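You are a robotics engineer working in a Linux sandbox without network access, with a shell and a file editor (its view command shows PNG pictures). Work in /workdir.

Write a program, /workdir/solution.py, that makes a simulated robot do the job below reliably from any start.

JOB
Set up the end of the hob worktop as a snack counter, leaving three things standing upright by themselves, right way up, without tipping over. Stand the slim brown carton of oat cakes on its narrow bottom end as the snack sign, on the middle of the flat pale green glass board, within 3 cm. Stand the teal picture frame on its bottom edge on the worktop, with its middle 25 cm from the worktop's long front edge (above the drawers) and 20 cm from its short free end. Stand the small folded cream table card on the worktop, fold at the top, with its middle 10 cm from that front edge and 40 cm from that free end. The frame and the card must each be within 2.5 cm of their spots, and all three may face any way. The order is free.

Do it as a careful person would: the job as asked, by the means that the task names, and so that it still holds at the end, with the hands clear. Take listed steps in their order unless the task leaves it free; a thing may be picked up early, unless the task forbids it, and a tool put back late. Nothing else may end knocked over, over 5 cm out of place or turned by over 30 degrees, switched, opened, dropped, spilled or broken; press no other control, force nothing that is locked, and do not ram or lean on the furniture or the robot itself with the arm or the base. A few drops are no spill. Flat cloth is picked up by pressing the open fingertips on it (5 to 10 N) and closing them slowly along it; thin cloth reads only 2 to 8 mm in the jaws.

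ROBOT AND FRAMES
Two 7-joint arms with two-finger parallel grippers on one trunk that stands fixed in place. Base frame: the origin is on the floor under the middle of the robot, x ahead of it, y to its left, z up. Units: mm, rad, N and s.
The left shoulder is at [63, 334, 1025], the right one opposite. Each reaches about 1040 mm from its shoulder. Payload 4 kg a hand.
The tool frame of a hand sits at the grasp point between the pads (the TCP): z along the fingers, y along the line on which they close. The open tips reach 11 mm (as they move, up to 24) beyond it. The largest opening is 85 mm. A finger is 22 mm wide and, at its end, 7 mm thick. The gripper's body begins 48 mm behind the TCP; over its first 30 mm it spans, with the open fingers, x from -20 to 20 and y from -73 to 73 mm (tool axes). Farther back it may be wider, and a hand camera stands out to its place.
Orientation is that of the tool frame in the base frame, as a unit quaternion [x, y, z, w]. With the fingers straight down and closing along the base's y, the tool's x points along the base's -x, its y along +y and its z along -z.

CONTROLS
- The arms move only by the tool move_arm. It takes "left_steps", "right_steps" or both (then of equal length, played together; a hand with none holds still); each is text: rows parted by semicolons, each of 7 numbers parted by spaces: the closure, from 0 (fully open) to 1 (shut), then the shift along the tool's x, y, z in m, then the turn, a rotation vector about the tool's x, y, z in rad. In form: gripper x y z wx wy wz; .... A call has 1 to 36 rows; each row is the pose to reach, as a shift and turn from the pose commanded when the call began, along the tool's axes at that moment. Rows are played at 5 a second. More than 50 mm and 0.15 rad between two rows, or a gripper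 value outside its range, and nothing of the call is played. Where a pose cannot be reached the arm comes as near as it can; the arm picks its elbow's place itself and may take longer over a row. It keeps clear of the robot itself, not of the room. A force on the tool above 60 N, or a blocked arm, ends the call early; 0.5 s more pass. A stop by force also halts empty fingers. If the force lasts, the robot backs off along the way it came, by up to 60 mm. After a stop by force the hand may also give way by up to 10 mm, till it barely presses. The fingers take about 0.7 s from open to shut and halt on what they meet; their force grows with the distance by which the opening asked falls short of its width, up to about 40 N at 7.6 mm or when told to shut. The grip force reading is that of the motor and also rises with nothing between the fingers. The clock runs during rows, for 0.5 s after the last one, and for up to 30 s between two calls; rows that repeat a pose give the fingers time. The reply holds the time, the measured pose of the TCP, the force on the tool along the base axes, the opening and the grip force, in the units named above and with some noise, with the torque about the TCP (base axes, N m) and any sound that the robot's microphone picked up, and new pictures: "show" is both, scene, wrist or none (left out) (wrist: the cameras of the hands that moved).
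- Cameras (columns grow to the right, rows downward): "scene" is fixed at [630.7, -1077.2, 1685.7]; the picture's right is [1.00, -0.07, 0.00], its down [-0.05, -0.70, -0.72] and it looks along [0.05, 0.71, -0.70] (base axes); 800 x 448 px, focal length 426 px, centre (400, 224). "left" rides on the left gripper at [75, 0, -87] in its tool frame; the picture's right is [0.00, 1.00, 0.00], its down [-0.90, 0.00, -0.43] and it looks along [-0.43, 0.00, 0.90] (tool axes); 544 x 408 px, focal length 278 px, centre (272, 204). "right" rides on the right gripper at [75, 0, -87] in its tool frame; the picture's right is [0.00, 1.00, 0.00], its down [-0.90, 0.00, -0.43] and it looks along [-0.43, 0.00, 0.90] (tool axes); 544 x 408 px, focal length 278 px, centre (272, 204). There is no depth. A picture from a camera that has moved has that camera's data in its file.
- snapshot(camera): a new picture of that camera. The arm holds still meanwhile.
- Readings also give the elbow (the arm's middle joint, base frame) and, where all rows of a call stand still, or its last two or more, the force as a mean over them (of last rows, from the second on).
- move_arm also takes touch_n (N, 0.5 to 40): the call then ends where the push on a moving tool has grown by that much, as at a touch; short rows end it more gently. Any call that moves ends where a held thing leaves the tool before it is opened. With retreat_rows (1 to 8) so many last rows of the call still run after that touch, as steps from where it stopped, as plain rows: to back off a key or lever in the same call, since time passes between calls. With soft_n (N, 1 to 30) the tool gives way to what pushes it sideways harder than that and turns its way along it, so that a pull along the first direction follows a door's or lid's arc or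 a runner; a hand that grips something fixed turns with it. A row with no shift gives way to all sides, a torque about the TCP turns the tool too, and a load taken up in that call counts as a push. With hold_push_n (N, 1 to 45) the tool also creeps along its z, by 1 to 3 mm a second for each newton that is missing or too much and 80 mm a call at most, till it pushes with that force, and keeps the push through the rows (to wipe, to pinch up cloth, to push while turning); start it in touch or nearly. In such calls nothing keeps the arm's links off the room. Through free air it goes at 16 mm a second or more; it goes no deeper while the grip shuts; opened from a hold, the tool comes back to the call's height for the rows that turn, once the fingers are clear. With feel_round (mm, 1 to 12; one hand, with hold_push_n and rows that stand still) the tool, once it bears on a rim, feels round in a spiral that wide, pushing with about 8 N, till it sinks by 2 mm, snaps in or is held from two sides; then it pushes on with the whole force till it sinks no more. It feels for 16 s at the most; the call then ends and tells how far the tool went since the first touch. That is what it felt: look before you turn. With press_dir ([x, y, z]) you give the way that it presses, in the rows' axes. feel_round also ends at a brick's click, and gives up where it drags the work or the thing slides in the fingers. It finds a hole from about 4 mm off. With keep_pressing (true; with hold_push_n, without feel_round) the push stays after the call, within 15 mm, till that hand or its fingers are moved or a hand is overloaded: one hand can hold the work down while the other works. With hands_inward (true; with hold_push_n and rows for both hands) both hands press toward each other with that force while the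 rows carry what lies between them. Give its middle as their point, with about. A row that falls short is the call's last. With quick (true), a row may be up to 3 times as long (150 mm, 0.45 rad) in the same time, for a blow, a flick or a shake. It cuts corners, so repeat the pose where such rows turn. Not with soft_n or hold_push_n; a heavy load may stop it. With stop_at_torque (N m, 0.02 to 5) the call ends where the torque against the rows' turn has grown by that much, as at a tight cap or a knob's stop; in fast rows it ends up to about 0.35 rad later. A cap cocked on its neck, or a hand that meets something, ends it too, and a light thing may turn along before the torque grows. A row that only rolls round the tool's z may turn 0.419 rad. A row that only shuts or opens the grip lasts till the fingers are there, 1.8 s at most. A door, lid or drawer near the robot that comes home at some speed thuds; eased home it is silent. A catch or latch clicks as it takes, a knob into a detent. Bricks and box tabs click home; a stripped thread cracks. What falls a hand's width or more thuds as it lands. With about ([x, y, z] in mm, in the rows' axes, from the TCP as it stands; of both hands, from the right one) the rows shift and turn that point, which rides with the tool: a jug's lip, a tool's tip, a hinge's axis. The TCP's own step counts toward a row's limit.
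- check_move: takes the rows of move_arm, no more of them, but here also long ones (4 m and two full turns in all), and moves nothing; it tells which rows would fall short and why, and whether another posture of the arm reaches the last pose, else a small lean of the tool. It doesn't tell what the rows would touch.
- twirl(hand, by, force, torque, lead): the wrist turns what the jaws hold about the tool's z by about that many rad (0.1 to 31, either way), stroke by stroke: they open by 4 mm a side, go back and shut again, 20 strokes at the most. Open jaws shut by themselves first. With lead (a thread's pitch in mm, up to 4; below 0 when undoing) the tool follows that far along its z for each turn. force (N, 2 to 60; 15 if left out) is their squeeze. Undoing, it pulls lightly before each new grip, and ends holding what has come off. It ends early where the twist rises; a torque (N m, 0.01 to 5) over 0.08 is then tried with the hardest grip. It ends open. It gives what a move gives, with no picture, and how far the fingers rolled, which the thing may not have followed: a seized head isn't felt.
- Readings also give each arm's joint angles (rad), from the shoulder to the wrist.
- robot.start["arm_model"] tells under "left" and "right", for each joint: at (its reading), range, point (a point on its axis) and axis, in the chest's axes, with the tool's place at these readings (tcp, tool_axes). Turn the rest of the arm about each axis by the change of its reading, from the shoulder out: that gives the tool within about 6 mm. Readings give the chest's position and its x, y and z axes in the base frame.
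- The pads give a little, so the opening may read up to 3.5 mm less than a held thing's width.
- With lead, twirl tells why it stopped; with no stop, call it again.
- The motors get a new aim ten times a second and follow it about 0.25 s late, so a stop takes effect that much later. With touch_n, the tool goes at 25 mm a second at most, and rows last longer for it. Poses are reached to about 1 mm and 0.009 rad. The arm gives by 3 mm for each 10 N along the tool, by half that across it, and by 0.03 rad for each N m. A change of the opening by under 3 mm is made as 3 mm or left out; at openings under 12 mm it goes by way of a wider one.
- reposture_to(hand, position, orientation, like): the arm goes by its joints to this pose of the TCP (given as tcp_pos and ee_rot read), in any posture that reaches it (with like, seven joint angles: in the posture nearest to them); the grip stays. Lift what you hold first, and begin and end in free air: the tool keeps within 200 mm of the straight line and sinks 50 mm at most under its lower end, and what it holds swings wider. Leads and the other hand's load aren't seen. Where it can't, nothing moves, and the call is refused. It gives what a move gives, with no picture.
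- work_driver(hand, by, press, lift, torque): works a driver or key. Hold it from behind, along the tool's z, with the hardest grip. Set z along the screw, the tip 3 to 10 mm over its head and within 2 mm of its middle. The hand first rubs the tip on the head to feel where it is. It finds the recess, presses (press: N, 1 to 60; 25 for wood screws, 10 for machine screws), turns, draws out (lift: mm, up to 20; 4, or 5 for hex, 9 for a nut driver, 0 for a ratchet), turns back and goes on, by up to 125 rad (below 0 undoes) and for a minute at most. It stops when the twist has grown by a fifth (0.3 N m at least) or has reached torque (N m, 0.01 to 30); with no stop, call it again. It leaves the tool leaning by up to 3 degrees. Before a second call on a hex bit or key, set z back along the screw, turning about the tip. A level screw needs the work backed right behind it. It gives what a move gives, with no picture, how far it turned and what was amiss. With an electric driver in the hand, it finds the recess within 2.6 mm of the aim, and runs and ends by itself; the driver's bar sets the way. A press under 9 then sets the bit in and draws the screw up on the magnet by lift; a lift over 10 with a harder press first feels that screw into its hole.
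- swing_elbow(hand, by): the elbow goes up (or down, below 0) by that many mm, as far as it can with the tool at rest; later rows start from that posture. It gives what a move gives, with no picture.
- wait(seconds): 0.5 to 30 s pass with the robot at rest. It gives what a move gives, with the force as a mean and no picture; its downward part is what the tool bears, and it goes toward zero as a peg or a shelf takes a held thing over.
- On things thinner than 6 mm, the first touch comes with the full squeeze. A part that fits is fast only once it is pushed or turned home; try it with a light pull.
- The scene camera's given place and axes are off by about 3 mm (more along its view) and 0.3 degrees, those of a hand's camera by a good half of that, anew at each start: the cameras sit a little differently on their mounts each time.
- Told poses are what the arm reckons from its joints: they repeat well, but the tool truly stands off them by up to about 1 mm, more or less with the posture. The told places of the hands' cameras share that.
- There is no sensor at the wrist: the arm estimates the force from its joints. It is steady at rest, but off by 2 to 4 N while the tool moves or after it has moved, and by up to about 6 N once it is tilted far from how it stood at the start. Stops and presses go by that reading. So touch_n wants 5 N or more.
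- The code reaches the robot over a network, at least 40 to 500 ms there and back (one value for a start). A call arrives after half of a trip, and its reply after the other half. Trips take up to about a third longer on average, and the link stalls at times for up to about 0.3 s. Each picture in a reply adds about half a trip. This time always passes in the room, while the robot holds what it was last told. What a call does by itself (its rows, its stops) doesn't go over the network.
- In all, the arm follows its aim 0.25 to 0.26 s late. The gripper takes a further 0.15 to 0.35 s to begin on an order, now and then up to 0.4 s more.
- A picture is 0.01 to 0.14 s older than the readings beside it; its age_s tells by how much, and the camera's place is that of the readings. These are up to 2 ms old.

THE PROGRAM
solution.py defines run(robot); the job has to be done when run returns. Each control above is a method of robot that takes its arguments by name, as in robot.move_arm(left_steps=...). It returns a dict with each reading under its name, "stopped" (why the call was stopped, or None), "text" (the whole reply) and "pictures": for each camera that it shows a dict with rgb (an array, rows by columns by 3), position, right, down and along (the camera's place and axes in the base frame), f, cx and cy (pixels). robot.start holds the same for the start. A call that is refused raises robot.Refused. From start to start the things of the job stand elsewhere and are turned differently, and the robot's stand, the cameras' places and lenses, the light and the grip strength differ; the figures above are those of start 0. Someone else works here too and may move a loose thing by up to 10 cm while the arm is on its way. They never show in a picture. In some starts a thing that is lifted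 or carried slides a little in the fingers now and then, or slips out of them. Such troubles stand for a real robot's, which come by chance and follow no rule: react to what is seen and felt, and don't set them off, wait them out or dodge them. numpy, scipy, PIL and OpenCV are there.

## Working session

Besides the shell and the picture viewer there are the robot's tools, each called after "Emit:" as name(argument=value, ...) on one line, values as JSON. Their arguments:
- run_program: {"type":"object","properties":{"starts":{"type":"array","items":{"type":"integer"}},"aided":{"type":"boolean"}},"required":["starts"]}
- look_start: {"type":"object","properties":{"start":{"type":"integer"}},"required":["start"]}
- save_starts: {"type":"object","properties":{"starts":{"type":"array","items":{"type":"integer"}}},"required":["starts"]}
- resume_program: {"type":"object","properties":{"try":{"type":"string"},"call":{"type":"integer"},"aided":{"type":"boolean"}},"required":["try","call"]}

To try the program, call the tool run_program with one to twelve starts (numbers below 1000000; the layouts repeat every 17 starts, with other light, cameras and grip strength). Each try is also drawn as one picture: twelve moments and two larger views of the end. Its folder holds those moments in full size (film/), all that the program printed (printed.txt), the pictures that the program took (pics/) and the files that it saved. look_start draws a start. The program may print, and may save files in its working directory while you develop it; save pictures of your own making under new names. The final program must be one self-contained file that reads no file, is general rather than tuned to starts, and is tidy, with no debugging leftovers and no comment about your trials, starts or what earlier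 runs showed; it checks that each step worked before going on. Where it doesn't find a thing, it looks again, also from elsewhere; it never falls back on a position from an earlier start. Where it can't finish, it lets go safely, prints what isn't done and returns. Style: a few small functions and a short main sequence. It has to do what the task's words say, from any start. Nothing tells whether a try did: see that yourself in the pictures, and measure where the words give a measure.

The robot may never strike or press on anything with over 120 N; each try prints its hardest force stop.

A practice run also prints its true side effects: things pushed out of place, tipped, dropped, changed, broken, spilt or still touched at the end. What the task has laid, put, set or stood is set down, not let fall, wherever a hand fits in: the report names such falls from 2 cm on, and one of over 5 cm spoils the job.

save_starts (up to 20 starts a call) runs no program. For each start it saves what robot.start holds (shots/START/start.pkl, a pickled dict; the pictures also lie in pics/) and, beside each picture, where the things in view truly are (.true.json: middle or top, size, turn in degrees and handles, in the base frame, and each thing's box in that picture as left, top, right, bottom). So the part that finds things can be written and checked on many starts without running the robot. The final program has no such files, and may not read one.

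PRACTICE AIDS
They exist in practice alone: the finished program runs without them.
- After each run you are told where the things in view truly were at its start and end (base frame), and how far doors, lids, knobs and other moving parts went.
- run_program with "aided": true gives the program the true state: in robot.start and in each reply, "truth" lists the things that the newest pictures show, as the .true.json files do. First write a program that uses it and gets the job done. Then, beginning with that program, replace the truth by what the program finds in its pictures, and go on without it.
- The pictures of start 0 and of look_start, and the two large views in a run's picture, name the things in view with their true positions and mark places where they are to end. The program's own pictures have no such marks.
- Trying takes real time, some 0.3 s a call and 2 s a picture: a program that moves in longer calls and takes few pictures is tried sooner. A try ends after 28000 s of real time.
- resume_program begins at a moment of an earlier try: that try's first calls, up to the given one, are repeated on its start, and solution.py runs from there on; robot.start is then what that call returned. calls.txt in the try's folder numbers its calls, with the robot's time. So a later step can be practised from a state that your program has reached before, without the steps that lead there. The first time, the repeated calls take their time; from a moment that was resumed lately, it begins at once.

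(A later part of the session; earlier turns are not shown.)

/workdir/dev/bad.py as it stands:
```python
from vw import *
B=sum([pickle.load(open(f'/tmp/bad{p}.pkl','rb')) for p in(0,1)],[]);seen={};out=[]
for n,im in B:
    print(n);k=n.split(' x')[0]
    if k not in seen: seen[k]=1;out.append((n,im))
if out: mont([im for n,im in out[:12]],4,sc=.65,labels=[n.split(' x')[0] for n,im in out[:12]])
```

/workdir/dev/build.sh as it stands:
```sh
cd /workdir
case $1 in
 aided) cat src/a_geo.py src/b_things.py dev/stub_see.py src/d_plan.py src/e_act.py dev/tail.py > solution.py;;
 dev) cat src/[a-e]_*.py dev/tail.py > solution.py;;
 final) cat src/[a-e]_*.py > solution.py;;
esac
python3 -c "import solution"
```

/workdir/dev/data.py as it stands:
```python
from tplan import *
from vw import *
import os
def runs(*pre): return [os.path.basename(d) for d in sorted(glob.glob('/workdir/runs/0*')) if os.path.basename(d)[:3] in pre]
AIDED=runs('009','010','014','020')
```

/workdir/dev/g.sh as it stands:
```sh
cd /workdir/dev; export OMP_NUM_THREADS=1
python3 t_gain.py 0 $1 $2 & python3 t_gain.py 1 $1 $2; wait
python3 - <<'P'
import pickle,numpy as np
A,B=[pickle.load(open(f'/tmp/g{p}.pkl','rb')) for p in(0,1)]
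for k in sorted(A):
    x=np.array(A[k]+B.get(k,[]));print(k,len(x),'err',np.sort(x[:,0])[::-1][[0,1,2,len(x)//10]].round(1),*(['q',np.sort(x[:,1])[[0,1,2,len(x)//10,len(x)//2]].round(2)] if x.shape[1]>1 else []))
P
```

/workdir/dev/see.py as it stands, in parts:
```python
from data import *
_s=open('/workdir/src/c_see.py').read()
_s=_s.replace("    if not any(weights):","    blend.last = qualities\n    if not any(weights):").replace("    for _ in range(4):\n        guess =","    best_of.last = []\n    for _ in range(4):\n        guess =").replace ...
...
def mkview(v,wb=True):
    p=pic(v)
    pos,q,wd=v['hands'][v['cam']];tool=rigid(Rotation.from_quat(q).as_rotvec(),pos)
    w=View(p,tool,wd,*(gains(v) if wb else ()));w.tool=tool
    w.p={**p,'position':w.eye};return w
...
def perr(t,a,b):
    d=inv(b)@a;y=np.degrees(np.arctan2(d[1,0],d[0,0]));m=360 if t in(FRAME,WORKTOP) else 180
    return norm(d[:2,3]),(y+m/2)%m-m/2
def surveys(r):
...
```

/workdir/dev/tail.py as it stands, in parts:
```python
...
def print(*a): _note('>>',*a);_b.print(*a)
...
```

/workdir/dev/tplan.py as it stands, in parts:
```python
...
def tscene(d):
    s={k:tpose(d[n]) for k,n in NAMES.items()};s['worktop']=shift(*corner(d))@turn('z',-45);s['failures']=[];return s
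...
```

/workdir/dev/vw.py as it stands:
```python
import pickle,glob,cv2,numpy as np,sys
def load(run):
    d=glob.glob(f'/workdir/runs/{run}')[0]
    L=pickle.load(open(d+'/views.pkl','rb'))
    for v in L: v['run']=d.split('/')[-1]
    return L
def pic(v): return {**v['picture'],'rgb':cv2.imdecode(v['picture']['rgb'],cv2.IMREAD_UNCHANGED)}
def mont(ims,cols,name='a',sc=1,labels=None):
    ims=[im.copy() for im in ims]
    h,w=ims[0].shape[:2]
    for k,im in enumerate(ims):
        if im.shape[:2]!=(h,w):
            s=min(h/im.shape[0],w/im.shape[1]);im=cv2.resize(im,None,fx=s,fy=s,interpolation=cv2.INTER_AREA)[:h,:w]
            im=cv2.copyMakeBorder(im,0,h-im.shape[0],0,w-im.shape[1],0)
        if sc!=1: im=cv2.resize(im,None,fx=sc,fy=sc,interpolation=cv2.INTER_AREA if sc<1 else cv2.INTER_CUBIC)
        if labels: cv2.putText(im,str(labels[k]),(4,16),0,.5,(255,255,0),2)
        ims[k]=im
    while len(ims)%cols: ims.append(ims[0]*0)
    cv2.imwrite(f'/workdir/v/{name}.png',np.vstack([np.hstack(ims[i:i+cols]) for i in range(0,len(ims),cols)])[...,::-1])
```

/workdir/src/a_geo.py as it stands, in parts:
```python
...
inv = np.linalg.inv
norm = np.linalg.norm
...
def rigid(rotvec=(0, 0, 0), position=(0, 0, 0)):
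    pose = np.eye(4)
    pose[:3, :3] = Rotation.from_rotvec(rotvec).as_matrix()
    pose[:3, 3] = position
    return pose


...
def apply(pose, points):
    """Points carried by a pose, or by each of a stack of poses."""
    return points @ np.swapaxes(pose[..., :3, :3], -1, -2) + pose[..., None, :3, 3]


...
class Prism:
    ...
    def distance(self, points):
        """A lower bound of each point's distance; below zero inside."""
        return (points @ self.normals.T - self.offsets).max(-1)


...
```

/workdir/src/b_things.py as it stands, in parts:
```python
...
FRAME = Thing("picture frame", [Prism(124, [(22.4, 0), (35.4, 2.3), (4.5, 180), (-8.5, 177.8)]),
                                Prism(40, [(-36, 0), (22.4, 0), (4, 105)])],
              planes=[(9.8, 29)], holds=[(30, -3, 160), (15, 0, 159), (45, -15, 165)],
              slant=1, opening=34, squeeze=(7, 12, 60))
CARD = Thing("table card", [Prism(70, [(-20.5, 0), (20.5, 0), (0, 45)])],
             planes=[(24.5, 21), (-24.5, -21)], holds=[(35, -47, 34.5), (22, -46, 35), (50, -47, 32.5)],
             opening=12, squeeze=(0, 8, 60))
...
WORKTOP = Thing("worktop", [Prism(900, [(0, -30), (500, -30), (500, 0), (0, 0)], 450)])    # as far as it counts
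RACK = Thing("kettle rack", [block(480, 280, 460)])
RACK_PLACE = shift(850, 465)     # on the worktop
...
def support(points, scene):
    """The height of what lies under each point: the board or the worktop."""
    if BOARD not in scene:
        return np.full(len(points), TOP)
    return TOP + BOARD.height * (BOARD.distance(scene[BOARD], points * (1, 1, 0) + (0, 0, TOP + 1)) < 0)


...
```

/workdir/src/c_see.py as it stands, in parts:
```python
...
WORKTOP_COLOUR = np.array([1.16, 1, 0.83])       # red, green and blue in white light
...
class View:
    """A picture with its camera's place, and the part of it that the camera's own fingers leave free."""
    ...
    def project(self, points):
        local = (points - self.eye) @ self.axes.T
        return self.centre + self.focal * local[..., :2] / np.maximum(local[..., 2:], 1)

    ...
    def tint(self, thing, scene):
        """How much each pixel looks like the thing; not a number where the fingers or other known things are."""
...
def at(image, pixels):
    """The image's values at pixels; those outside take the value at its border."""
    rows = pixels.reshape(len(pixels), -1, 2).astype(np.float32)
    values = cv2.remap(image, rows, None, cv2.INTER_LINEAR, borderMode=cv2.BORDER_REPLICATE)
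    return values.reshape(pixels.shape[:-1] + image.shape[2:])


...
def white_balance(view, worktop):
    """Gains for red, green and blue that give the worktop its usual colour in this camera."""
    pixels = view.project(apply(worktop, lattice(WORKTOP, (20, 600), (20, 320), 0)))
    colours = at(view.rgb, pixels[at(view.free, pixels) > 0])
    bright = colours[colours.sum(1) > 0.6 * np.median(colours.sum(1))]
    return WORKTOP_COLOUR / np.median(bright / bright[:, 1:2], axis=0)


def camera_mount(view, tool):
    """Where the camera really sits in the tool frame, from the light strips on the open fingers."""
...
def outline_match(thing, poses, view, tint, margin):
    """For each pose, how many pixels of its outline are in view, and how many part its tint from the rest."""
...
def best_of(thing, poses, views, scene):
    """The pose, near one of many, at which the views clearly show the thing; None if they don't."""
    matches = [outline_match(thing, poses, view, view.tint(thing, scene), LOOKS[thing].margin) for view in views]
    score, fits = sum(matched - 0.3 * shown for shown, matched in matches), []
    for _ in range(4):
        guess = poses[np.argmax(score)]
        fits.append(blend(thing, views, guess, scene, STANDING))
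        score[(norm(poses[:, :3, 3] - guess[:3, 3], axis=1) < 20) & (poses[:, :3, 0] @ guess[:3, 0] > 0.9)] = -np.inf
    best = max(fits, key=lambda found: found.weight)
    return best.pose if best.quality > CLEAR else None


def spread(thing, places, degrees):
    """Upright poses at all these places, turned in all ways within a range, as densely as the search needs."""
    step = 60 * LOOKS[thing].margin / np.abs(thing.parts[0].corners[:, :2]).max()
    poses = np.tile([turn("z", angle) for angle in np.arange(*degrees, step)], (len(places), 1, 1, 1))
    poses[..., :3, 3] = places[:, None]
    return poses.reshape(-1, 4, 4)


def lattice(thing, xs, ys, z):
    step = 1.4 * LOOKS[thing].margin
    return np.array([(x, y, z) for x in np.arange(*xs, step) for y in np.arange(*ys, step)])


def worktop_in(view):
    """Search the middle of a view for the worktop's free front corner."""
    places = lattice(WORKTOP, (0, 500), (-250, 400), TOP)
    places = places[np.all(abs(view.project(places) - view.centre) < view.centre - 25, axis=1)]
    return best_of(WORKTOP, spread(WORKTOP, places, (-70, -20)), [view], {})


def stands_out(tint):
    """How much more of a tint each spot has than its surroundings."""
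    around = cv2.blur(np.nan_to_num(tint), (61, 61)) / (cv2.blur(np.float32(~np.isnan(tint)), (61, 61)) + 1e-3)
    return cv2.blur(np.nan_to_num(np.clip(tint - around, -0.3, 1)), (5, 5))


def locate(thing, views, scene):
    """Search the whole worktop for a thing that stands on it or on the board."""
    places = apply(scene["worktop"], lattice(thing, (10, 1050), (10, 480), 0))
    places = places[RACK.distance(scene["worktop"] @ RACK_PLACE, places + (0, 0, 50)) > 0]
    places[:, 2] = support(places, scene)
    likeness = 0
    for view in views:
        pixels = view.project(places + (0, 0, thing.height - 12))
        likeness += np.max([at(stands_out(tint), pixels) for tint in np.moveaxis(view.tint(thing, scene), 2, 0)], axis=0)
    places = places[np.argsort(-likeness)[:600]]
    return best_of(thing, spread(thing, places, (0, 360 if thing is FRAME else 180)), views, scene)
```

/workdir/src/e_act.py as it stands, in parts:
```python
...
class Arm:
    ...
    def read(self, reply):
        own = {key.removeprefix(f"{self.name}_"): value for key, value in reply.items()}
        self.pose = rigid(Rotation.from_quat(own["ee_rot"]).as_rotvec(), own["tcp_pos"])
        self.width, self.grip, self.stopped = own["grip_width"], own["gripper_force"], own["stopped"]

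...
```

```bash
cd /workdir/dev; cat > t_dbg.py <<'P'
from see import *
from vw import mont
np.set_printoptions(suppress=True,linewidth=200,precision=2)
level=275;ims=[]
for r in ['027_start1025','026_start5','028_start2006','029_start2020']:
    L=load(r);SS=surveys(r);G={};C={}
    for cam,v in(('right',SS[0][1]),('left',SS[0][2])):
        w=mkview(v,False);T=tscene(v['truth']);c=np.median(at(w.rgb,w.project(apply(T['worktop'],lattice(WORKTOP,(250,550),(30,120),0))))-8,0)
        G[cam]=level/max(c[1],c[2]/.84)
    def mk(v,cal=True):
        p=pic(v);p['rgb']=np.uint8(np.clip(p['rgb']*G[v['cam']],0,255));pos,q,wd=v['hands'][v['cam']];tool=rigid(Rotation.from_quat(q).as_rotvec(),pos)
        w=View(p,tool,wd,*(C[v['cam']] if cal else ()));w.tool=tool;w.p=p;return w
    for cam in G:
        C[cam]=np.median([(camera_mount(w,w.tool),white_balance(w,T['worktop'])) for w in[mk(v,False) for S in SS[:2] for v in S[:3] if v['cam']==cam]],0)
    for S in SS[:1]+SS[-1:]:
        W=[mk(v) for v in S[:3]];T=tscene(S[-1]['truth']);sc={k:u for k,u in T.items() if k is not CARD};thing=CARD
        q=locate(CARD,W,sc)
        if q is not None and perr(CARD,q,T[CARD])[0]<10: continue
        places = apply(sc["worktop"], lattice(thing, (10, 1050), (10, 480), 0))
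        places = places[RACK.distance(sc["worktop"] @ RACK_PLACE, places + (0, 0, 50)) > 0]
        lk=0
        for view in W:
            pixels = view.project(places + (0, 0, thing.height - 12))
            lk+=np.max([at(stands_out(tint), pixels) for tint in np.moveaxis(view.tint(thing, sc), 2, 0)], axis=0)
        o=np.argsort(-lk);d=norm(places[o,:2]-T[CARD][:2,3],axis=1)
        print(r,'rank',np.nonzero(d<6)[0],(inv(sc['worktop'])@T[CARD])[:2,3],[((inv(sc['worktop'])@f[0])[:2,3],np.array(f[2])) for f in best_of.last if f[0] is not None])
        for w in W[1:]:
            t=np.nan_to_num(w.tint(CARD,sc));ims+=[w.p['rgb']]+[np.uint8(np.clip(80+60*np.dstack([t[...,0],t[...,1],0*t[...,0]]),0,255))]
mont(ims[:16],4,sc=.65)
P
python3 t_dbg.py
```

```text
027_start1025 rank [641 841] [ 88.22 153.38] [(array([311.37,  24.78]), array([0.  , 0.26, 0.47])), (array([167.48,  24.9 ]), array([0.  , 0.21, 0.49])), (array([254.65,  25.1 ]), array([0.  , 0.27, 0.46])), (array([287.2 ,  24.78]), array([0.  , 0.24, 0.45]))]
026_start5 rank [671 740] [ 88.22 153.38] [(array([411.44,  76.63]), array([0.36, 0.5 , 0.29], dtype=float32)), (array([320.48,  25.6 ]), array([0.  , 0.33, 0.45])), (array([416.24,  51.94]), array([0.56, 0.39, 0.38], dtype=float32))]
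028_start2006 rank [533 534] [ 93.88 277.83] [(array([416.05, 129.05]), array([0.4 , 0.47, 0.  ]))]
029_start2020 rank [1839 1934] [252.98  90.45] [(array([541.83,  26.01]), array([0.53, 0.6 , 0.64], dtype=float32)), (array([522.65,  26.21]), array([0.48, 0.55, 0.67], dtype=float32))]
```

View /workdir/v/a.png

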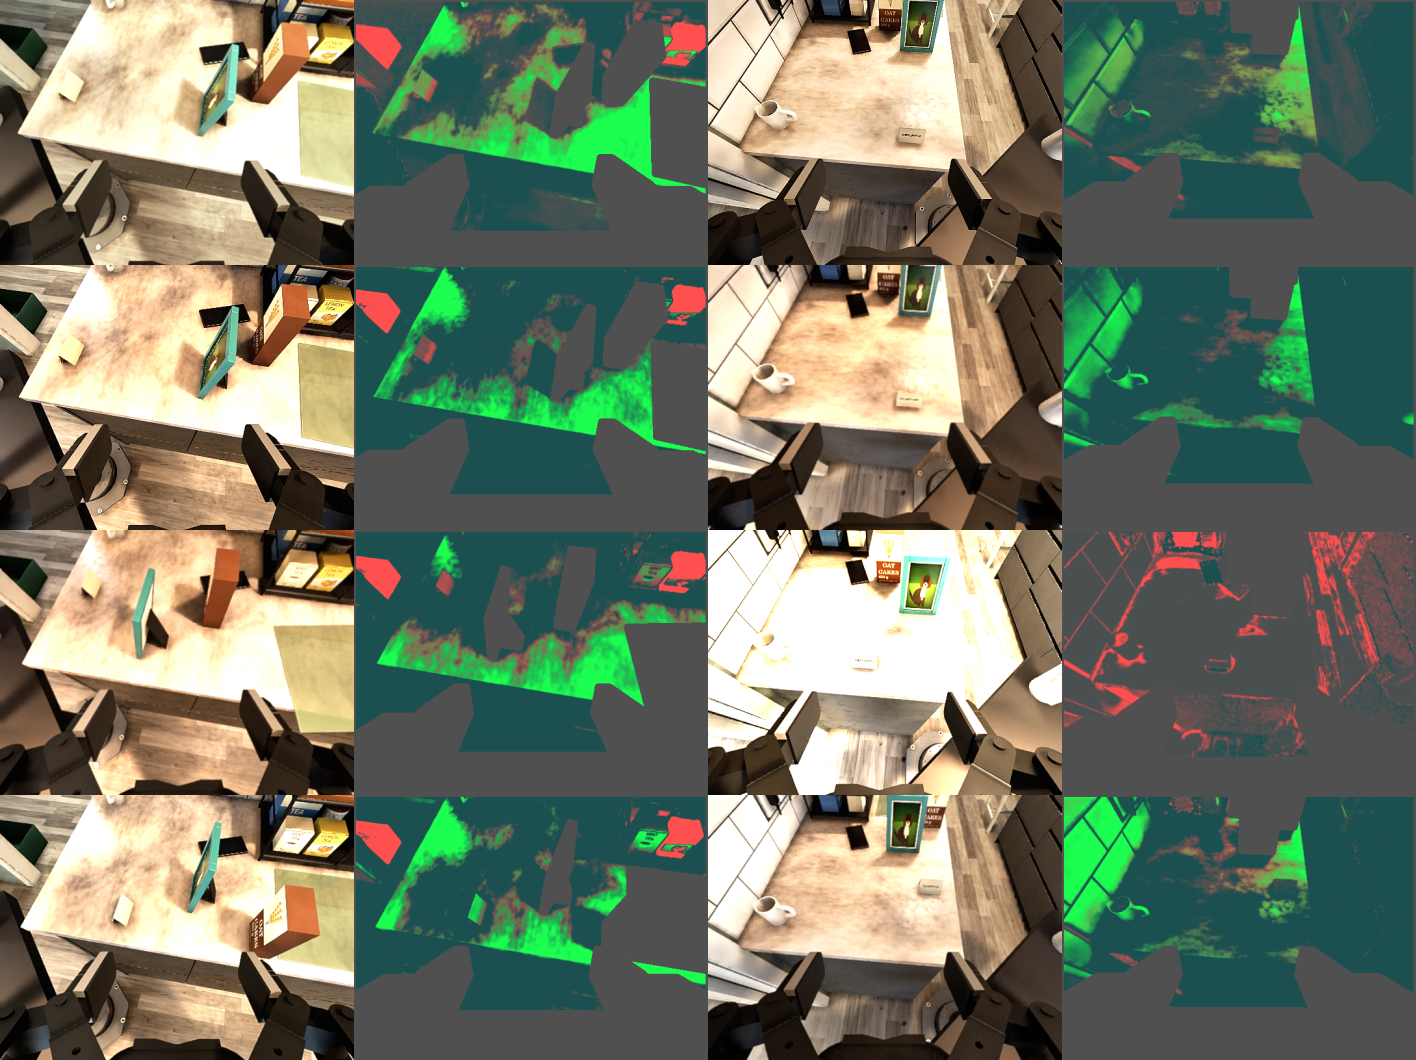

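```bash
cd /workdir; python3 - <<'P'
s=open('src/c_see.py').read()
a=s.index('def stands_out(tint):')
s=s[:a]+'''def stands_out(tint):
    """How much more of a tint each spot has than its surroundings."""
    def blur(image, size):
        return cv2.blur(np.nan_to_num(image), (size, size)).reshape(image.shape)
    return blur(np.clip(tint - blur(tint, 61) / (blur(np.float32(~np.isnan(tint)), 61) + 1e-3), -0.3, 1), 5)


def locate(thing, views, scene):
    """Search the whole worktop for a thing that stands on it or on the board."""
    places = apply(scene["worktop"], lattice(thing, (38, 1050), (38, 480), 0))
    places = places[RACK.distance(scene["worktop"] @ RACK_PLACE, places + (0, 0, 50)) > 0]
    places[:, 2] = support(places, scene)
    likeness = sum(at(stands_out(view.tint(thing, scene)), view.project(places + (0, 0, thing.height - 12)))
                   for view in views)
    places = places[np.unique(np.argsort(-likeness, axis=0)[:600])]
    return best_of(thing, spread(thing, places, (0, 360 if thing is FRAME else 180)), views, scene)
'''
open('src/c_see.py','w').write(s)
P
cd dev; time sh g.sh 275 s; python3 bad.py; cat slides.py | head -30; grep -h -i "moved\|someone" ../runs/02[6-9]*/printed.txt | head
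```

```text
mount 24 err [0.3 0.3 0.3 0.3]
s  card 24 err [639.7  99.   99.   99. ] q [0.45 0.45 0.47 0.47 0.98]
s arton 24 err [99.   3.2  3.   3. ] q [0.57 0.78 0.8  0.8  1.08]
s board 24 err [8.1 5.2 4.9 4.9] q [0.87 1.1  1.13 1.13 1.42]
s frame 24 err [4.6 3.6 3.1 3.1] q [0.86 0.89 0.94 0.94 1.07]
rt16 s  card x1.13 e99 q0.45 [0.0, 0.7, 0.45]
art5 s  card x1.42 e99 q0.56 [0.0, 0.77, 0.37]
2006 s  card x1.28 e99 q0.47 [0.0, 0.73, 0.35]
1020 s  card x1.13 e99 q0.45 [0.0, 0.79, 0.32]
2031 s  card x2.10 e640 q0.66 [0.0, 0.77, 0.31][786. 293.]
2031 s arton x2.10 e99 q0.57 [0.64, 0.73, 0.0]
2031 s  card x2.10 e99 q0.63 [0.37, 0.45, 0.17]
2020 s  card x1.52 e99 q0.53 [0.0, 0.78, 0.23]
import sys,glob,re
for d in sorted(glob.glob(f'/workdir/runs/{sys.argv[1]}*')):
    print(d.split('/')[-1],end='')
    for l in open(d+'/log.txt'):
        if l.startswith('=='): print('\n ',l[3:8],end=' ');continue
        if l.startswith('MOVED'): print('<'+l.strip()[6:]+'>',end=' ');continue
        m=re.match(r'(\w+) ?([\d.]*) +t=\S+ z=(\S+) Fz=(\S+) w=(\S+) gf=(\S+) d=\[ *(\S+) +(\S+) +(\S+)\] yaw=(\S+) tilt=(\d+) foot=(\S+)(.*)',l)
        if not m: continue
        tag,a,z,Fz,w,gf,dx,dy,dz,yaw,tilt,foot,rest=m.groups()
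        if tag=='grip': z0=int(dz);print(f'gf{gf}',end=' ')
        elif tag=='ramp': print(f'r{float(gf):.0f}'+('!' if float(w)<45 else ''),end=' ')
        elif tag in('lift','carry','down'): print(f'{z0-int(dz)}'+(f'/{tilt}' if int(tilt)>1 else '')+(f' LEFT(w{w} gf{gf} foot{foot})' if 'left the tool' in rest or 'held thing' in rest else ''),end=' ')
        elif tag=='back' and int(tilt)>1: print('TIPPED',end=' ')
    print()
Looking again: the right arm refused a move: it found no way there; nothing moved.
Looking again: the right arm refused a move: it found no way there; nothing moved.
Looking again: the right arm refused a move: it found no way there; nothing moved.
real	1m31.495s
user	2m58.368s
sys	0m2.460s
```

```bash
cd /workdir/dev; sed -i "s/for r in \['027_start1025','026_start5','028_start2006','029_start2020'\]/for r in ['027_start16','026_start5','027_start1020','029_start2020']/; s/lattice(thing, (10, 1050), (10, 480), 0)/lattice(thing, (38, 1050), (38, 480), 0)/" t_dbg.py; python3 - <<'P'
s=open('t_dbg.py').read()
s=s.replace("lk+=np.max([at(stands_out(tint), pixels) for tint in np.moveaxis(view.tint(thing, sc), 2, 0)], axis=0)","lk+=at(stands_out(view.tint(thing, sc)), pixels)")
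s=s.replace("o=np.argsort(-lk);d=norm(places[o,:2]-T[CARD][:2,3],axis=1)","o=np.argsort(-lk,0);d=norm(places[o,:2]-T[CARD][:2,3],axis=2).T;print([outline_match(CARD,T[CARD][None],w,w.tint(CARD,sc),5) for w in W]);print([[outline_match(CARD,f[0][None],w,w.tint(CARD,sc),5) for w in W] for f in best_of.last[:1] if f[0] is not None])")
s=s.replace("np.nonzero(d<6)[0]","np.nonzero(d<6)")
open('t_dbg.py','w').write(s)
P
python3 t_dbg.py
```

```text
[(array([0.], dtype=float32), array([0.], dtype=float32)), (array([109.03], dtype=float32), array([93.76], dtype=float32)), (array([83.72], dtype=float32), array([32.5], dtype=float32))]
[]
027_start16 rank (array([0, 0, 1, 1]), array([1109, 1255,  941, 1136])) [243.08 114.49] []
[(array([0.], dtype=float32), array([0.], dtype=float32)), (array([114.85], dtype=float32), array([97.86], dtype=float32)), (array([106.26], dtype=float32), array([2.56], dtype=float32))]
[]
026_start5 rank (array([0, 0, 1, 1]), array([ 137,  161, 7709, 7742])) [ 88.22 153.38] [(array([411.44,  76.63]), array([0.36, 0.5 , 0.29], dtype=float32)), (array([416.24,  51.94]), array([0.56, 0.39, 0.38], dtype=float32)), (array([429.38,  68.73]), array([0.43, 0.45, 0.12], dtype=float32))]
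[(array([0.], dtype=float32), array([0.], dtype=float32)), (array([102.82], dtype=float32), array([99.03], dtype=float32)), (array([103.97], dtype=float32), array([7.41], dtype=float32))]
[]
027_start1020 rank (array([0, 0, 1, 1]), array([ 436,  472, 6743, 6758])) [ 93.88 277.83] []
[(array([0.], dtype=float32), array([0.], dtype=float32)), (array([110.42], dtype=float32), array([101.54], dtype=float32)), (array([101.21], dtype=float32), array([-13.37], dtype=float32))]
[]
029_start2020 rank (array([0, 0, 1, 1]), array([6761, 6980, 1013, 1026])) [252.98  90.45] [(array([398.3 ,  84.14]), array([0.47, 0.51, 0.41], dtype=float32))]
```

View /workdir/v/a.png

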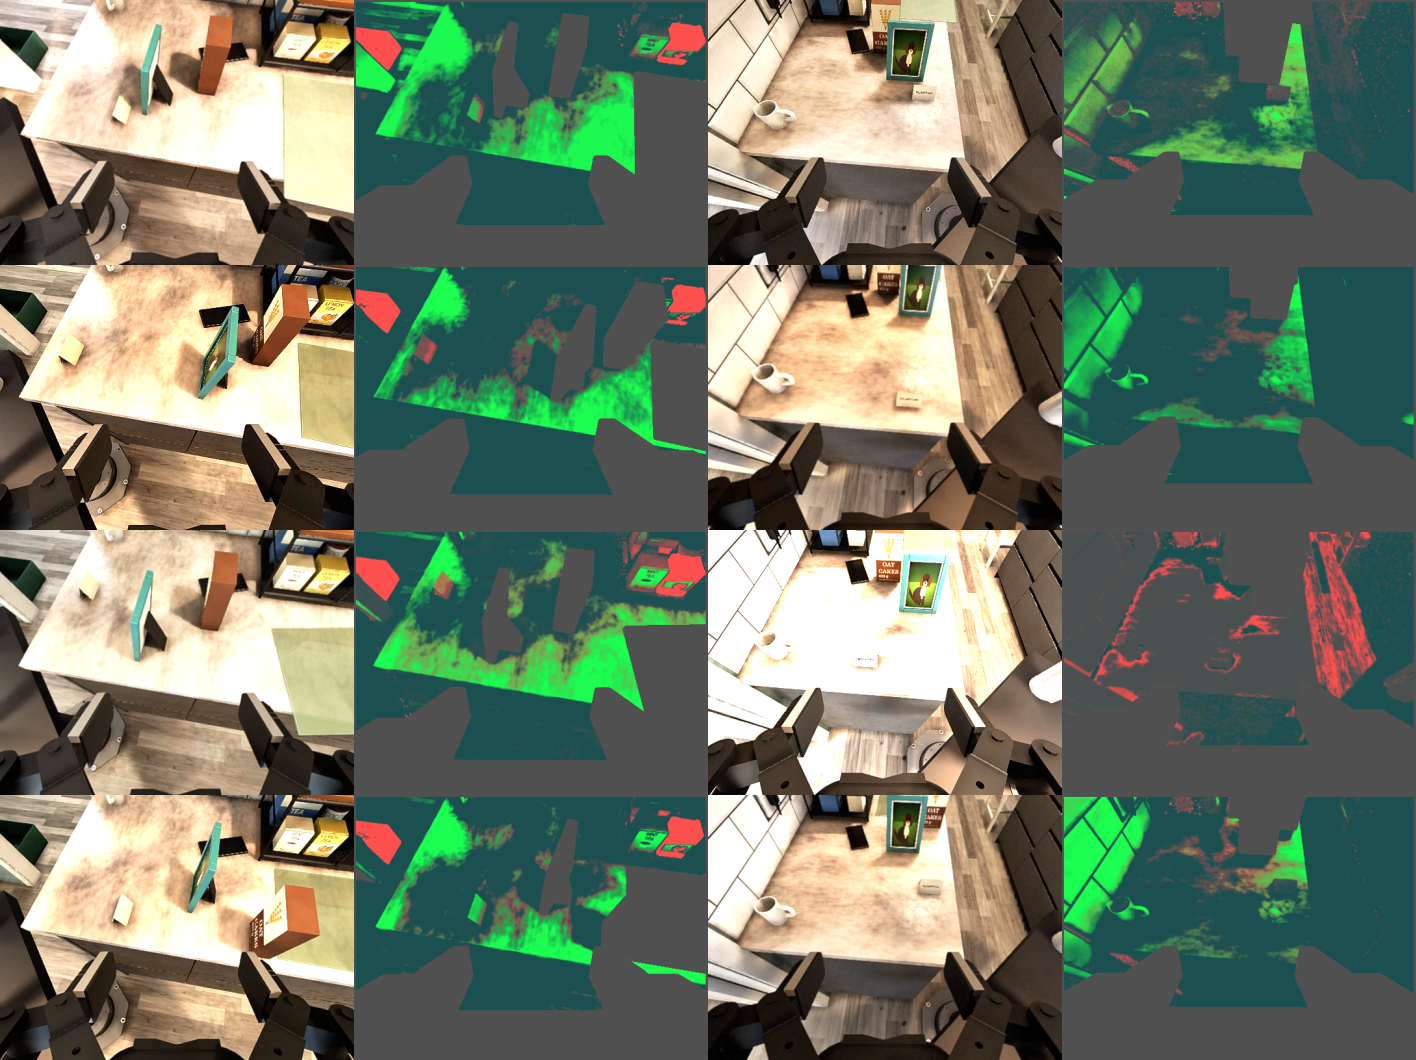

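```bash
cd /workdir; python3 - <<'P'
s=open('src/c_see.py').read()
s=s.replace("""    return WORKTOP_COLOUR / np.median(bright / bright[:, 1:2], axis=0)""","""    usable = bright[bright.max(1) <= max(258, np.percentile(bright.max(1), 10))]    # not washed out
    return WORKTOP_COLOUR / np.median(usable / usable[:, 1:2], axis=0)""")
s=s.replace("[:600]","[:1500]")
s=s.replace("score, fits = sum(matched - 0.3 * shown for shown, matched in matches), []","score, fits = sum(np.maximum(0, matched) ** 3 / (shown + 15) ** 2 for shown, matched in matches), []")
open('src/c_see.py','w').write(s)
P
cd dev; time sh g.sh 275 ts; python3 bad.py; sh g.sh 0 ts; python3 bad.py
```

```text
mount 24 err [0.3 0.3 0.3 0.3]
s  card 24 err [99.   4.   3.6  3.6] q [0.47 0.69 0.77 0.77 1.03]
s arton 24 err [99.  99.   3.5  3.5] q [0.62 0.64 0.75 0.75 1.13]
s board 24 err [9.5 5.2 4.8 4.8] q [1.02 1.09 1.16 1.16 1.41]
s frame 24 err [4.8 3.5 3.2 3.2] q [0.86 0.89 0.96 0.96 1.17]
top 12 err [99. 99.  5. 99.] q [0.41 0.55 0.71 0.55 0.86]
2006 top x2.72 e99 q0.55 
2031 top x2.07 e99 q0.41 
2031 s arton x2.10 e99 q0.64 [0.64, 0.73, 0.0]
2031 s  card x2.10 e99 q0.47 [0.32, 0.44, 0.07]
rt43 s arton x1.47 e99 q0.62 [0.62, 0.0, 0.0]
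mount 24 err [0.3 0.3 0.2 0.2]
s  card 24 err [3.9 3.4 3.4 3.4] q [0.74 0.8  0.85 0.85 1.02]
s arton 24 err [3.5 3.3 3.  3. ] q [0.77 0.78 0.85 0.85 1.13]
s board 24 err [5.1 5.  4.9 4.9] q [1.24 1.24 1.25 1.25 1.67]
s frame 24 err [4.3 4.  3.9 3.9] q [1.   1.01 1.03 1.03 1.17]
top 12 err [5.  4.5 3.5 4.5] q [0.82 0.84 0.84 0.84 0.93]
real	2m48.288s
user	5m23.956s
sys	0m2.367s
```

```bash
cd /workdir/dev; time sh g.sh 275 n; python3 bad.py; sh g.sh 105 tsn; python3 bad.py; cat t_loc2.py
```

```text
a  card 107 err [6.5 3.  2.9 2.1] q [0.33 0.41 0.42 0.76 0.88]
a arton 72 err [2.9 2.5 2.5 2.1] q [0.71 0.74 0.76 0.87 0.93]
a frame 90 err [3.4 2.6 2.6 1.8] q [0.59 0.71 0.85 0.88 0.95]
c  card 50 err [5.3 4.3 4.1 3.7] q [0.35 0.38 0.48 0.76 0.91]
c arton 54 err [11.7  8.1  7.9  7.3] q [0.46 0.47 0.48 0.72 0.92]
c frame 49 err [4.8 4.7 4.  3.7] q [0.82 0.83 0.84 0.85 0.93]
false card 107 err [0. 0. 0. 0.] q [-0.49 -0.46 -0.44 -0.36 -0.13]
mount 24 err [0.3 0.3 0.3 0.3]
2031 c arton x2.10 e12 q0.47 t0.15
2031 c arton x2.10 e6 q0.48 t0.03
2031 c arton x2.10 e8 q0.46 t0.01
2031 a  card x2.10 e6 q0.33 t0.28
2031 a  card x2.10 e2 q0.41 t0.01
2031 a  card x2.10 e2 q0.42 t0.06
2031 a  card x2.10 e1 q0.56 t0.25
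2031 c  card x2.10 e2 q0.48 t0.07
2031 c  card x2.10 e5 q0.38 t0.11
2031 c  card x2.10 e1 q0.35 t0.00
a  card 107 err [3.2 3.2 3.  2.3] q [0.62 0.66 0.68 0.75 0.86]
a arton 72 err [2.9 2.5 2.4 2.1] q [0.74 0.76 0.76 0.83 0.89]
a frame 90 err [3.4 2.6 2.6 1.8] q [0.85 0.89 0.9  0.92 0.94]
c  card 50 err [4.1 3.7 3.7 3.4] q [0.71 0.79 0.8  0.82 0.89]
c arton 54 err [8.3 8.3 7.9 7.3] q [0.77 0.79 0.81 0.85 0.89]
c frame 49 err [4.3 4.1 4.  3.7] q [0.9  0.9  0.9  0.91 0.92]
false card 107 err [0. 0. 0. 0.] q [-0.4  -0.37 -0.36 -0.22 -0.07]
mount 24 err [0.3 0.3 0.2 0.2]
s  card 24 err [99.  99.   4.4  4.4] q [0.48 0.65 0.67 0.67 0.93]
s arton 24 err [3.5 3.3 3.  3. ] q [0.73 0.74 0.77 0.77 1.13]
s board 24 err [5.1 4.9 4.6 4.6] q [1.05 1.1  1.12 1.12 1.49]
s frame 24 err [4.3 4.1 3.  3. ] q [0.91 0.94 0.97 0.97 1.11]
top 12 err [5.  4.5 3.4 4.5] q [0.75 0.78 0.82 0.78 0.87]
1025 s  card x0.42 e99 q0.48 [0.48, 0.45, 0.27]
art9 s  card x0.47 e99 q0.65 [0.0, 0.65, 0.36]
from see import *
part=int(sys.argv[1]);E={}
for r in runs(*sys.argv[2:])[part::2]:
    L=load(r);v=L[0];p=worktop_in(mkview(v));T=tscene(v['truth'])
    E.setdefault('top',[]).append(99 if p is None else norm((inv(T['worktop'])@p)[:2,3]-(0,4)))
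    SS=surveys(r)
    for S in SS[:1]+SS[-1:]:
        W=[mkview(v) for v in S[:3]];T=tscene(S[-1]['truth']);sc={'worktop':p}
        for t in(FRAME,BOARD,CARTON,CARD):
            q=locate(t,W,sc)
            if q is not None: sc[t]=q
            e=99 if q is None else perr(t,q,T[t])[0];E.setdefault(t.name,[]).append(e)
            if e>6: print(r,t.name,round(e,1))
for k,v in E.items(): print(k,len(v),np.percentile(v,[50,90,100]).round(1))
real	0m25.871s
user	0m48.330s
sys	0m2.341s
```

```bash
cd /workdir/dev; export OMP_NUM_THREADS=1; time (python3 t_loc2.py 0 026 027 028 > /tmp/l0.txt & python3 t_loc2.py 1 026 027 028 > /tmp/l1.txt; wait); cat /tmp/l0.txt /tmp/l1.txt
```

```text
top 18 [1.3 2.5 3.5]
picture frame 36 [1.4 2.8 3.7]
glass board 36 [2.9 3.6 5.3]
oat cake carton 36 [1.1 2.2 3.2]
table card 36 [1.5 2.6 3.3]
027_start1028 oat cake carton 6.2
top 18 [1.2 2.5 4.4]
picture frame 36 [1.7 3.3 4.3]
glass board 36 [2.4 4.5 5.3]
oat cake carton 36 [1.5 2.8 6.2]
table card 36 [1.4 3.1 3.8]
real	7m43.030s
user	15m7.026s
sys	0m3.286s
```

```bash
cd /workdir/dev; export OMP_NUM_THREADS=1; time (python3 t_loc2.py 0 029 031 > /tmp/l0.txt & python3 t_loc2.py 1 029 031 > /tmp/l1.txt; wait); cat /tmp/l0.txt /tmp/l1.txt; cd ..; sh dev/build.sh dev; cat dev/tail.py; cat dev/sum.py
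```

```text
top 12 [1.8 2.7 3.6]
picture frame 24 [1.3 3.  4.4]
glass board 24 [3.3 4.  5.1]
oat cake carton 24 [1.3 2.2 2.5]
table card 24 [1.4 2.9 4.4]
029_start2012 glass board 6.6
029_start2012 table card 8.2
029_start2012 glass board 6.8

# ---- development wrapper: records every call, view and truth
import pickle as _pk, time as _tm, builtins as _b
_N={CARTON:'oat cakes box',FRAME:'photo frame',CARD:'table card',BOARD:'glass worktop saver'}
_T={};_LOG=[];_PH=['start']
def T_worktop():
    return shift(*_T['hob worktop end']['top'])@turn('z',-45)@shift(-265,-275)
def T_pose(thing,held=None):
    t=_T.get(_N[thing])
    if t is None or (t['tilt']>12): return None
    return shift(*t['centre'][:2],t['centre'][2]-thing.height/2 if held is not None else t['foot_top_z'][0])@turn('z',t['yaw']+(90 if thing is BOARD else 180))
def _note(*a): _b.print(*a,file=_F,flush=True)
class _Spy:
    def __init__(s,r):
        s.r=r;s.start=r.start;s.Refused=r.Refused;s.n=0;s.t=0
        _T.update({t['name']:t for t in r.start.get('truth',[])})
    def __getattr__(s,name):
        def call(**kw):
            r=getattr(s.r,name)(**kw);s.n+=1;s.t=r.get('time',s.t)
            now={t['name']:t for t in r.get('truth',[])}
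            for k,t in now.items():
                o=_T.get(k)
                if o and 'centre' in t and 'tilt' in t and (norm(np.subtract(t['centre'],o['centre']))>3 or abs(t['tilt']-o['tilt'])>2) and not (_PH[0] in('carry','set_down','grip') and k==_PH[1]):
                    _note('  CHANGED',k,np.subtract(t['centre'],o['centre']),'yaw',t['yaw'],'tilt',t['tilt'],'in',_PH,'call',s.n)
            _T.update(now)
            if r['stopped'] and (_PH[0]!='set_down' or _PH[1]=='table card'): _note('  STOP',s.n,_PH,r['stopped'][:110])
            if name=='check_move' and 'short' in r['text']: _note('  CHECK',r['text'][:200])
            snd=[v for k,v in r.items() if 'sound' in k]
            if snd: _note('  SOUND',s.n,snd)
            if name!='snapshot' and name!='check_move': s.last=r
            for cam,p in r['pictures'].items():
                L=getattr(s,'last',s.start);hand={h:(L[h+'_tcp_pos'],L[h+'_ee_rot'],L[h+'_grip_width']) for h in('left','right')}
                _LOG.append(dict(call=s.n,cam=cam,phase=list(_PH),hands=hand,truth=dict(_T),picture={**p,'rgb':cv2.imencode('.png',p['rgb'])[1]}))
            return r
        return call
def _phase(name,thing=None,show=None):
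    f=globals()[name]
    def g(*a,**k):
        old=list(_PH);_PH[:]=[name,_N[thing(a)] if thing else None]
        try:
            r=f(*a,**k)
            if show: _note(f'{_SPY.n} t={_SPY.t:.0f} {name}',_PH[1] or '',*show(a,r))
            return r
        finally: _PH[:]=old
    globals()[name]=g
def _err(t,scene):
    if t not in scene: return 'none'
    p=T_pose(t)
    return '?' if p is None else '%.1f'%apart(p,scene[t])[0]
def _tt(t):
    x=_T.get(_N[t]);return x and (x['tilt'],x['foot_top_z'][0]-910)
_phase('find_worktop',None,lambda a,r:[r[:3,3].round(1),np.degrees(rotvec(r)[2]).round(2),'e',(inv(T_worktop())@r)[:2,3].round(1)])
_phase('survey',None,lambda a,r:[f'{t.name[-5:]} {(inv(r["worktop"])@r[t])[:2,3].round() if t in r else None} e={_err(t,r)}' for t in(*JOB,BOARD)])
_phase('approach',lambda a:a[1].thing,lambda a,r:[(a[1].hand,[h is a[1].hold for h in a[1].thing.holds].index(True)),'room',round(a[1].room),'legs',len(a[1].route)-2,'e',_err(a[1].thing,a[2])])
_phase('check_route',lambda a:a[1].thing)
_phase('grip',lambda a:a[1],lambda a,r:[round(a[0].opening,1),a[0].width,a[0].grip])
_phase('carry',lambda a:a[1].thing,lambda a,r:[r[1],np.round(apart(r[0],a[1].hold),1),a[0].grip,_tt(a[1].thing)])
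_phase('set_down',lambda a:a[1].thing,lambda a,r:[round(a[0].pose[2,3]-(a[2]@a[3])[2,3],1),_tt(a[1].thing)])
_phase('withdraw',lambda a:a[1])
_phase('carry_out',lambda a:a[1].thing)
_Q={};_blend=blend
def blend(thing,*a):
    r=_blend(thing,*a)
    if _PH[0] in('approach','carry'): _Q.setdefault((_PH[0][0],thing.name[-5:].strip()),[]).append(round(float(r.quality),2))
    return r
_run=run
def print(*a): _note('>>',*a);_b.print(*a)
def run(robot):
    global _F,_SPY
    _F=open('log.txt','w');_SPY=_Spy(robot)
    try: _run(_SPY)
    finally:
        try:
            _note('Q',{k:sorted(v)[:3] for k,v in _Q.items()})
            W=T_worktop();G={CARTON:_T[_N[BOARD]]['centre'],**{t:(W@shift(*p))[:3,3] for t,p in SPOTS.items()}}
            _note('END t=%d'%_SPY.t,*[f"{norm(np.subtract(_T[_N[t]]['centre'],G[t])[:2]):.0f}/{_T[_N[t]]['tilt']}" for t in JOB])
        except Exception as e: _note('END',repr(e))
        _pk.dump(_LOG,open('views.pkl','wb'))
import sys,glob,re
for d in sorted(glob.glob(f'/workdir/runs/{sys.argv[1]}_*'),key=lambda d:int(d.split('start')[1])):
    L=open(d+'/log.txt').read().splitlines();out=[]
    for l in L:
        l=re.sub(r'table |photo |oat cakes |\(right hand\)','',l)
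        if l.startswith('END'): continue
        if l.startswith('Q '):
            low={''.join(k):v for k,v in eval(l[2:]).items() if any(.5<q<.68 for q in v)}
            if low: out.append(f'Q {low}')
            continue
        if 'no longer' in l or 'slid in' in l: out[-1:]=[(out[-1] if out else '')+' >>'];continue
        if l.startswith(('  ','>>')): out.append(l[:130]);continue
        if ' survey' in l:
            es=re.findall(r'e=(\S+)',l)
            if any(e in('none','?') or float(e)>7 for e in es): out.append(l)
        elif ' approach' in l:
            e=l.split()[-1];room=int(re.search(r'room (\S+)',l)[1])
            if e=='?' or float(e)>3 or room<6 or 'left' in l: out.append(l)
        elif ' carry' in l:
            if 'False' in l: out.append(l)
        elif ' grip' in l and 'box' in l:
            if not 8.5<=float(l.split()[-1])<=16: out.append(l)
        elif ' set_down' in l:
            m=re.search(r'\((\d+), (\S+)\)',l)
            if int(m[1])>2 or float(m[2])>(6 if 'box' in l else 1.5): out.append(l)
        elif 'find_worktop' in l:
            e=[float(x) for x in l.split('e [')[1].strip(']').split()]
            if l[:2] not in('2 ','3 ') or abs(e[0])>6 or abs(e[1]-4)>5: out.append(l)
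    print(d.split('start')[1],L[-1],'moves',sum(' approach' in l for l in L));[print('   ',o) for o in out]Traceback (most recent call last):
  File "/workdir/dev/t_loc2.py", line 10, in <module>
    q=locate(t,W,sc)
  File "<string>", line 299, in locate
  File "<string>", line 48, in apply
TypeError: 'NoneType' object is not subscriptable

real	4m44.898s
user	5m15.087s
sys	0m3.304s
```

```bash
cd /workdir/dev; cat > t_x.py <<'P'
from see import *
for r in runs('029','031')[1::2]:
    L=load(r);v=L[0];p=worktop_in(mkview(v,False));T=tscene(v['truth'])
    print(r,v['cam'],v['phase'],v['call'],None if p is None else (inv(T['worktop'])@p)[:2,3].round(1),[round(float(f[2][0]),2) for f in best_of.last])
P
python3 t_x.py; grep -h find_worktop ../runs/029*/log.txt ../runs/031*/log.txt; cat ../runs/029_start2012/log.txt
```

```text
029_start2012 left ['find_worktop', None] 3 [-2.9  3.1] [0.85, 0.53, 0.85, 0.85]
029_start2014 left ['find_worktop', None] 3 None [0.19, 0.18, 0.24, 0.18]
029_start2016 left ['find_worktop', None] 3 [-2.1  4.9] [0.91, 0.91, 0.91, 0.5]
029_start2018 left ['find_worktop', None] 3 [0.4 7.2] [0.85, 0.85, 0.54, 0.85]
029_start2020 left ['find_worktop', None] 3 [2.2 2.1] [0.93, 0.93, 0.5, 0.93]
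029_start2022 left ['find_worktop', None] 3 [-0.2  4.5] [0.93, 0.93, 0.51, 0.93]
031_start2023 left ['find_worktop', None] 3 [-2.6  3.9] [0.92, 0.92, 0.92, 0.92]
031_start2025 left ['find_worktop', None] 3 [-2.2  3.3] [0.89, 0.89, 0.41, 0.89]
031_start2027 left ['find_worktop', None] 3 [-0.1  4. ] [0.89, 0.89, 0.89, 0.4]
031_start2029 left ['find_worktop', None] 3 [3.3 5.4] [0.88, 0.88, 0.88, 0.55]
031_start2031 left ['find_worktop', None] 3 [-1.3  3.8] [0.88, 0.88, 0.88, 0.88]
031_start2033 left ['find_worktop', None] 2 [1.  5.2] [0.82, 0.82, 0.82, 0.39]
3 t=2 find_worktop  [218.3  82.7 910. ] -44.88 e [-4.   2.8]
3 t=2 find_worktop  [219.3  82.2 910. ] -45.13 e [-2.9  3.1]
3 t=3 find_worktop  [224.7  12.7 910. ] -45.14 e [-0.2  8. ]
5 t=6 find_worktop  [221.3  84.9 910. ] -45.12 e [-3.4  6.5]
2 t=1 find_worktop  [223.6  11.3 910. ] -44.83 e [0.  6.3]
3 t=2 find_worktop  [221.1  82.9 910. ] -44.98 e [-2.1  4.9]
3 t=2 find_worktop  [224.   82.3 910. ] -44.96 e [0.3 6.6]
3 t=3 find_worktop  [224.6  82.7 910. ] -44.89 e [0.4 7.2]
3 t=3 find_worktop  [219.4  80.8 910. ] -45.25 e [-1.9  2.2]
3 t=2 find_worktop  [257.2 112.8 910. ] -44.91 e [2.2 2.1]
2 t=2 find_worktop  [222.3  80.8 910. ] -45.04 e [0.2 4.3]
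3 t=3 find_worktop  [257.3 116.3 910. ] -45.06 e [-0.2  4.5]
3 t=5 find_worktop  [224.   81.5 910. ] -45.05 e [0.9 5.9]
3 t=4 find_worktop  [220.1  11.6 910. ] -45.13 e [-2.6  3.9]
2 t=2 find_worktop  [256.3  47.5 910. ] -44.62 e [-2.4  5.5]
3 t=2 find_worktop  [220.   81.8 910. ] -45.1 e [-2.2  3.3]
3 t=3 find_worktop  [225.5  81.7 910. ] -44.83 e [1.8 7.2]
3 t=3 find_worktop  [221.9  80.9 910. ] -44.89 e [-0.2  4. ]
3 t=4 find_worktop  [223.2  82.5 910. ] -44.97 e [-0.3  6.1]
3 t=3 find_worktop  [225.3  79.4 910. ] -44.79 e [3.3 5.4]
3 t=4 find_worktop  [221.9  13.9 910. ] -45.03 e [-3.   6.9]
3 t=3 find_worktop  [221.   81.6 910. ] -45.01 e [-1.3  3.8]
2 t=2 find_worktop  [224.4  10.5 910. ] -45.05 e [1.2 6.3]
2 t=2 find_worktop  [223.6  80.9 910. ] -44.97 e [1.  5.2]
3 t=2 find_worktop  [219.3  82.2 910. ] -45.13 e [-2.9  3.1]
9 t=19 survey  arton [535. 132.] e=4.7 frame [391. 177.] e=2.9  card [ 42. 149.] e=8.1 board [836. 175.] e=6.5
23 t=37 approach oat cakes box ('right', 0) room 15 legs 1 e 2.0
26 t=40 grip oat cakes box 46.0 48.8 8.8
51 t=57 carry oat cakes box True [0.5 0.4] 8.3 (0, 17.0)
52 t=59 set_down oat cakes box 0.0 (0, 5.0)
61 t=69 survey  arton [833. 177.] e=4.7 frame [392. 176.] e=2.5  card [ 42. 149.] e=7.9 board [836. 175.] e=6.8
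75 t=90 approach photo frame ('right', 0) room 15 legs 1 e 1.4
78 t=92 grip photo frame 7.0 13.2 20.9
97 t=104 carry photo frame True [0.6 0.4] 20.8 (0, 18.0)
98 t=107 set_down photo frame -0.2 (0, 0.0)
107 t=120 survey  arton [833. 178.] e=5.1 frame [199. 248.] e=2.7  card [ 43. 149.] e=7.0 board [836. 175.] e=6.9
121 t=143 approach table card ('right', 0) room 15 legs 1 e 0.2
124 t=146 grip table card 0.0 1.2 22.9
153 t=165 carry table card True [4.8 0.4] 22.2 (0, 13.0)
  STOP 154 ['set_down', 'table card'] stopped in row 4 (right hand): the force on the tool changed by as much as was asked; the commanded pose now l
156 t=169 set_down table card 4.1 (0, 0.0)
164 t=181 survey  arton [834. 177.] e=4.7 frame [199. 248.] e=2.7  card [393. 102.] e=5.2 board [836. 175.] e=6.6
Q {('a', 'arton'): [0.9, 0.91, 0.93], ('c', 'arton'): [0.9, 0.9, 0.91], ('a', 'frame'): [0.95, 0.95, 0.95], ('c', 'frame'): [0.92, 0.92, 0.92], ('a', 'card'): [0.76, 0.86, 0.87], ('c', 'card'): [0.87, 0.88, 0.88]}
END t=180 6/0 4/0 6/0
```

```bash
cd /workdir/dev; cat > t_x.py <<'P'
from see import *
from vw import mont
L=load('029_start2014');mont([pic(v)['rgb'] for v in L[:2]],2,sc=1)
P
python3 t_x.py
```

```text
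(no output)
```

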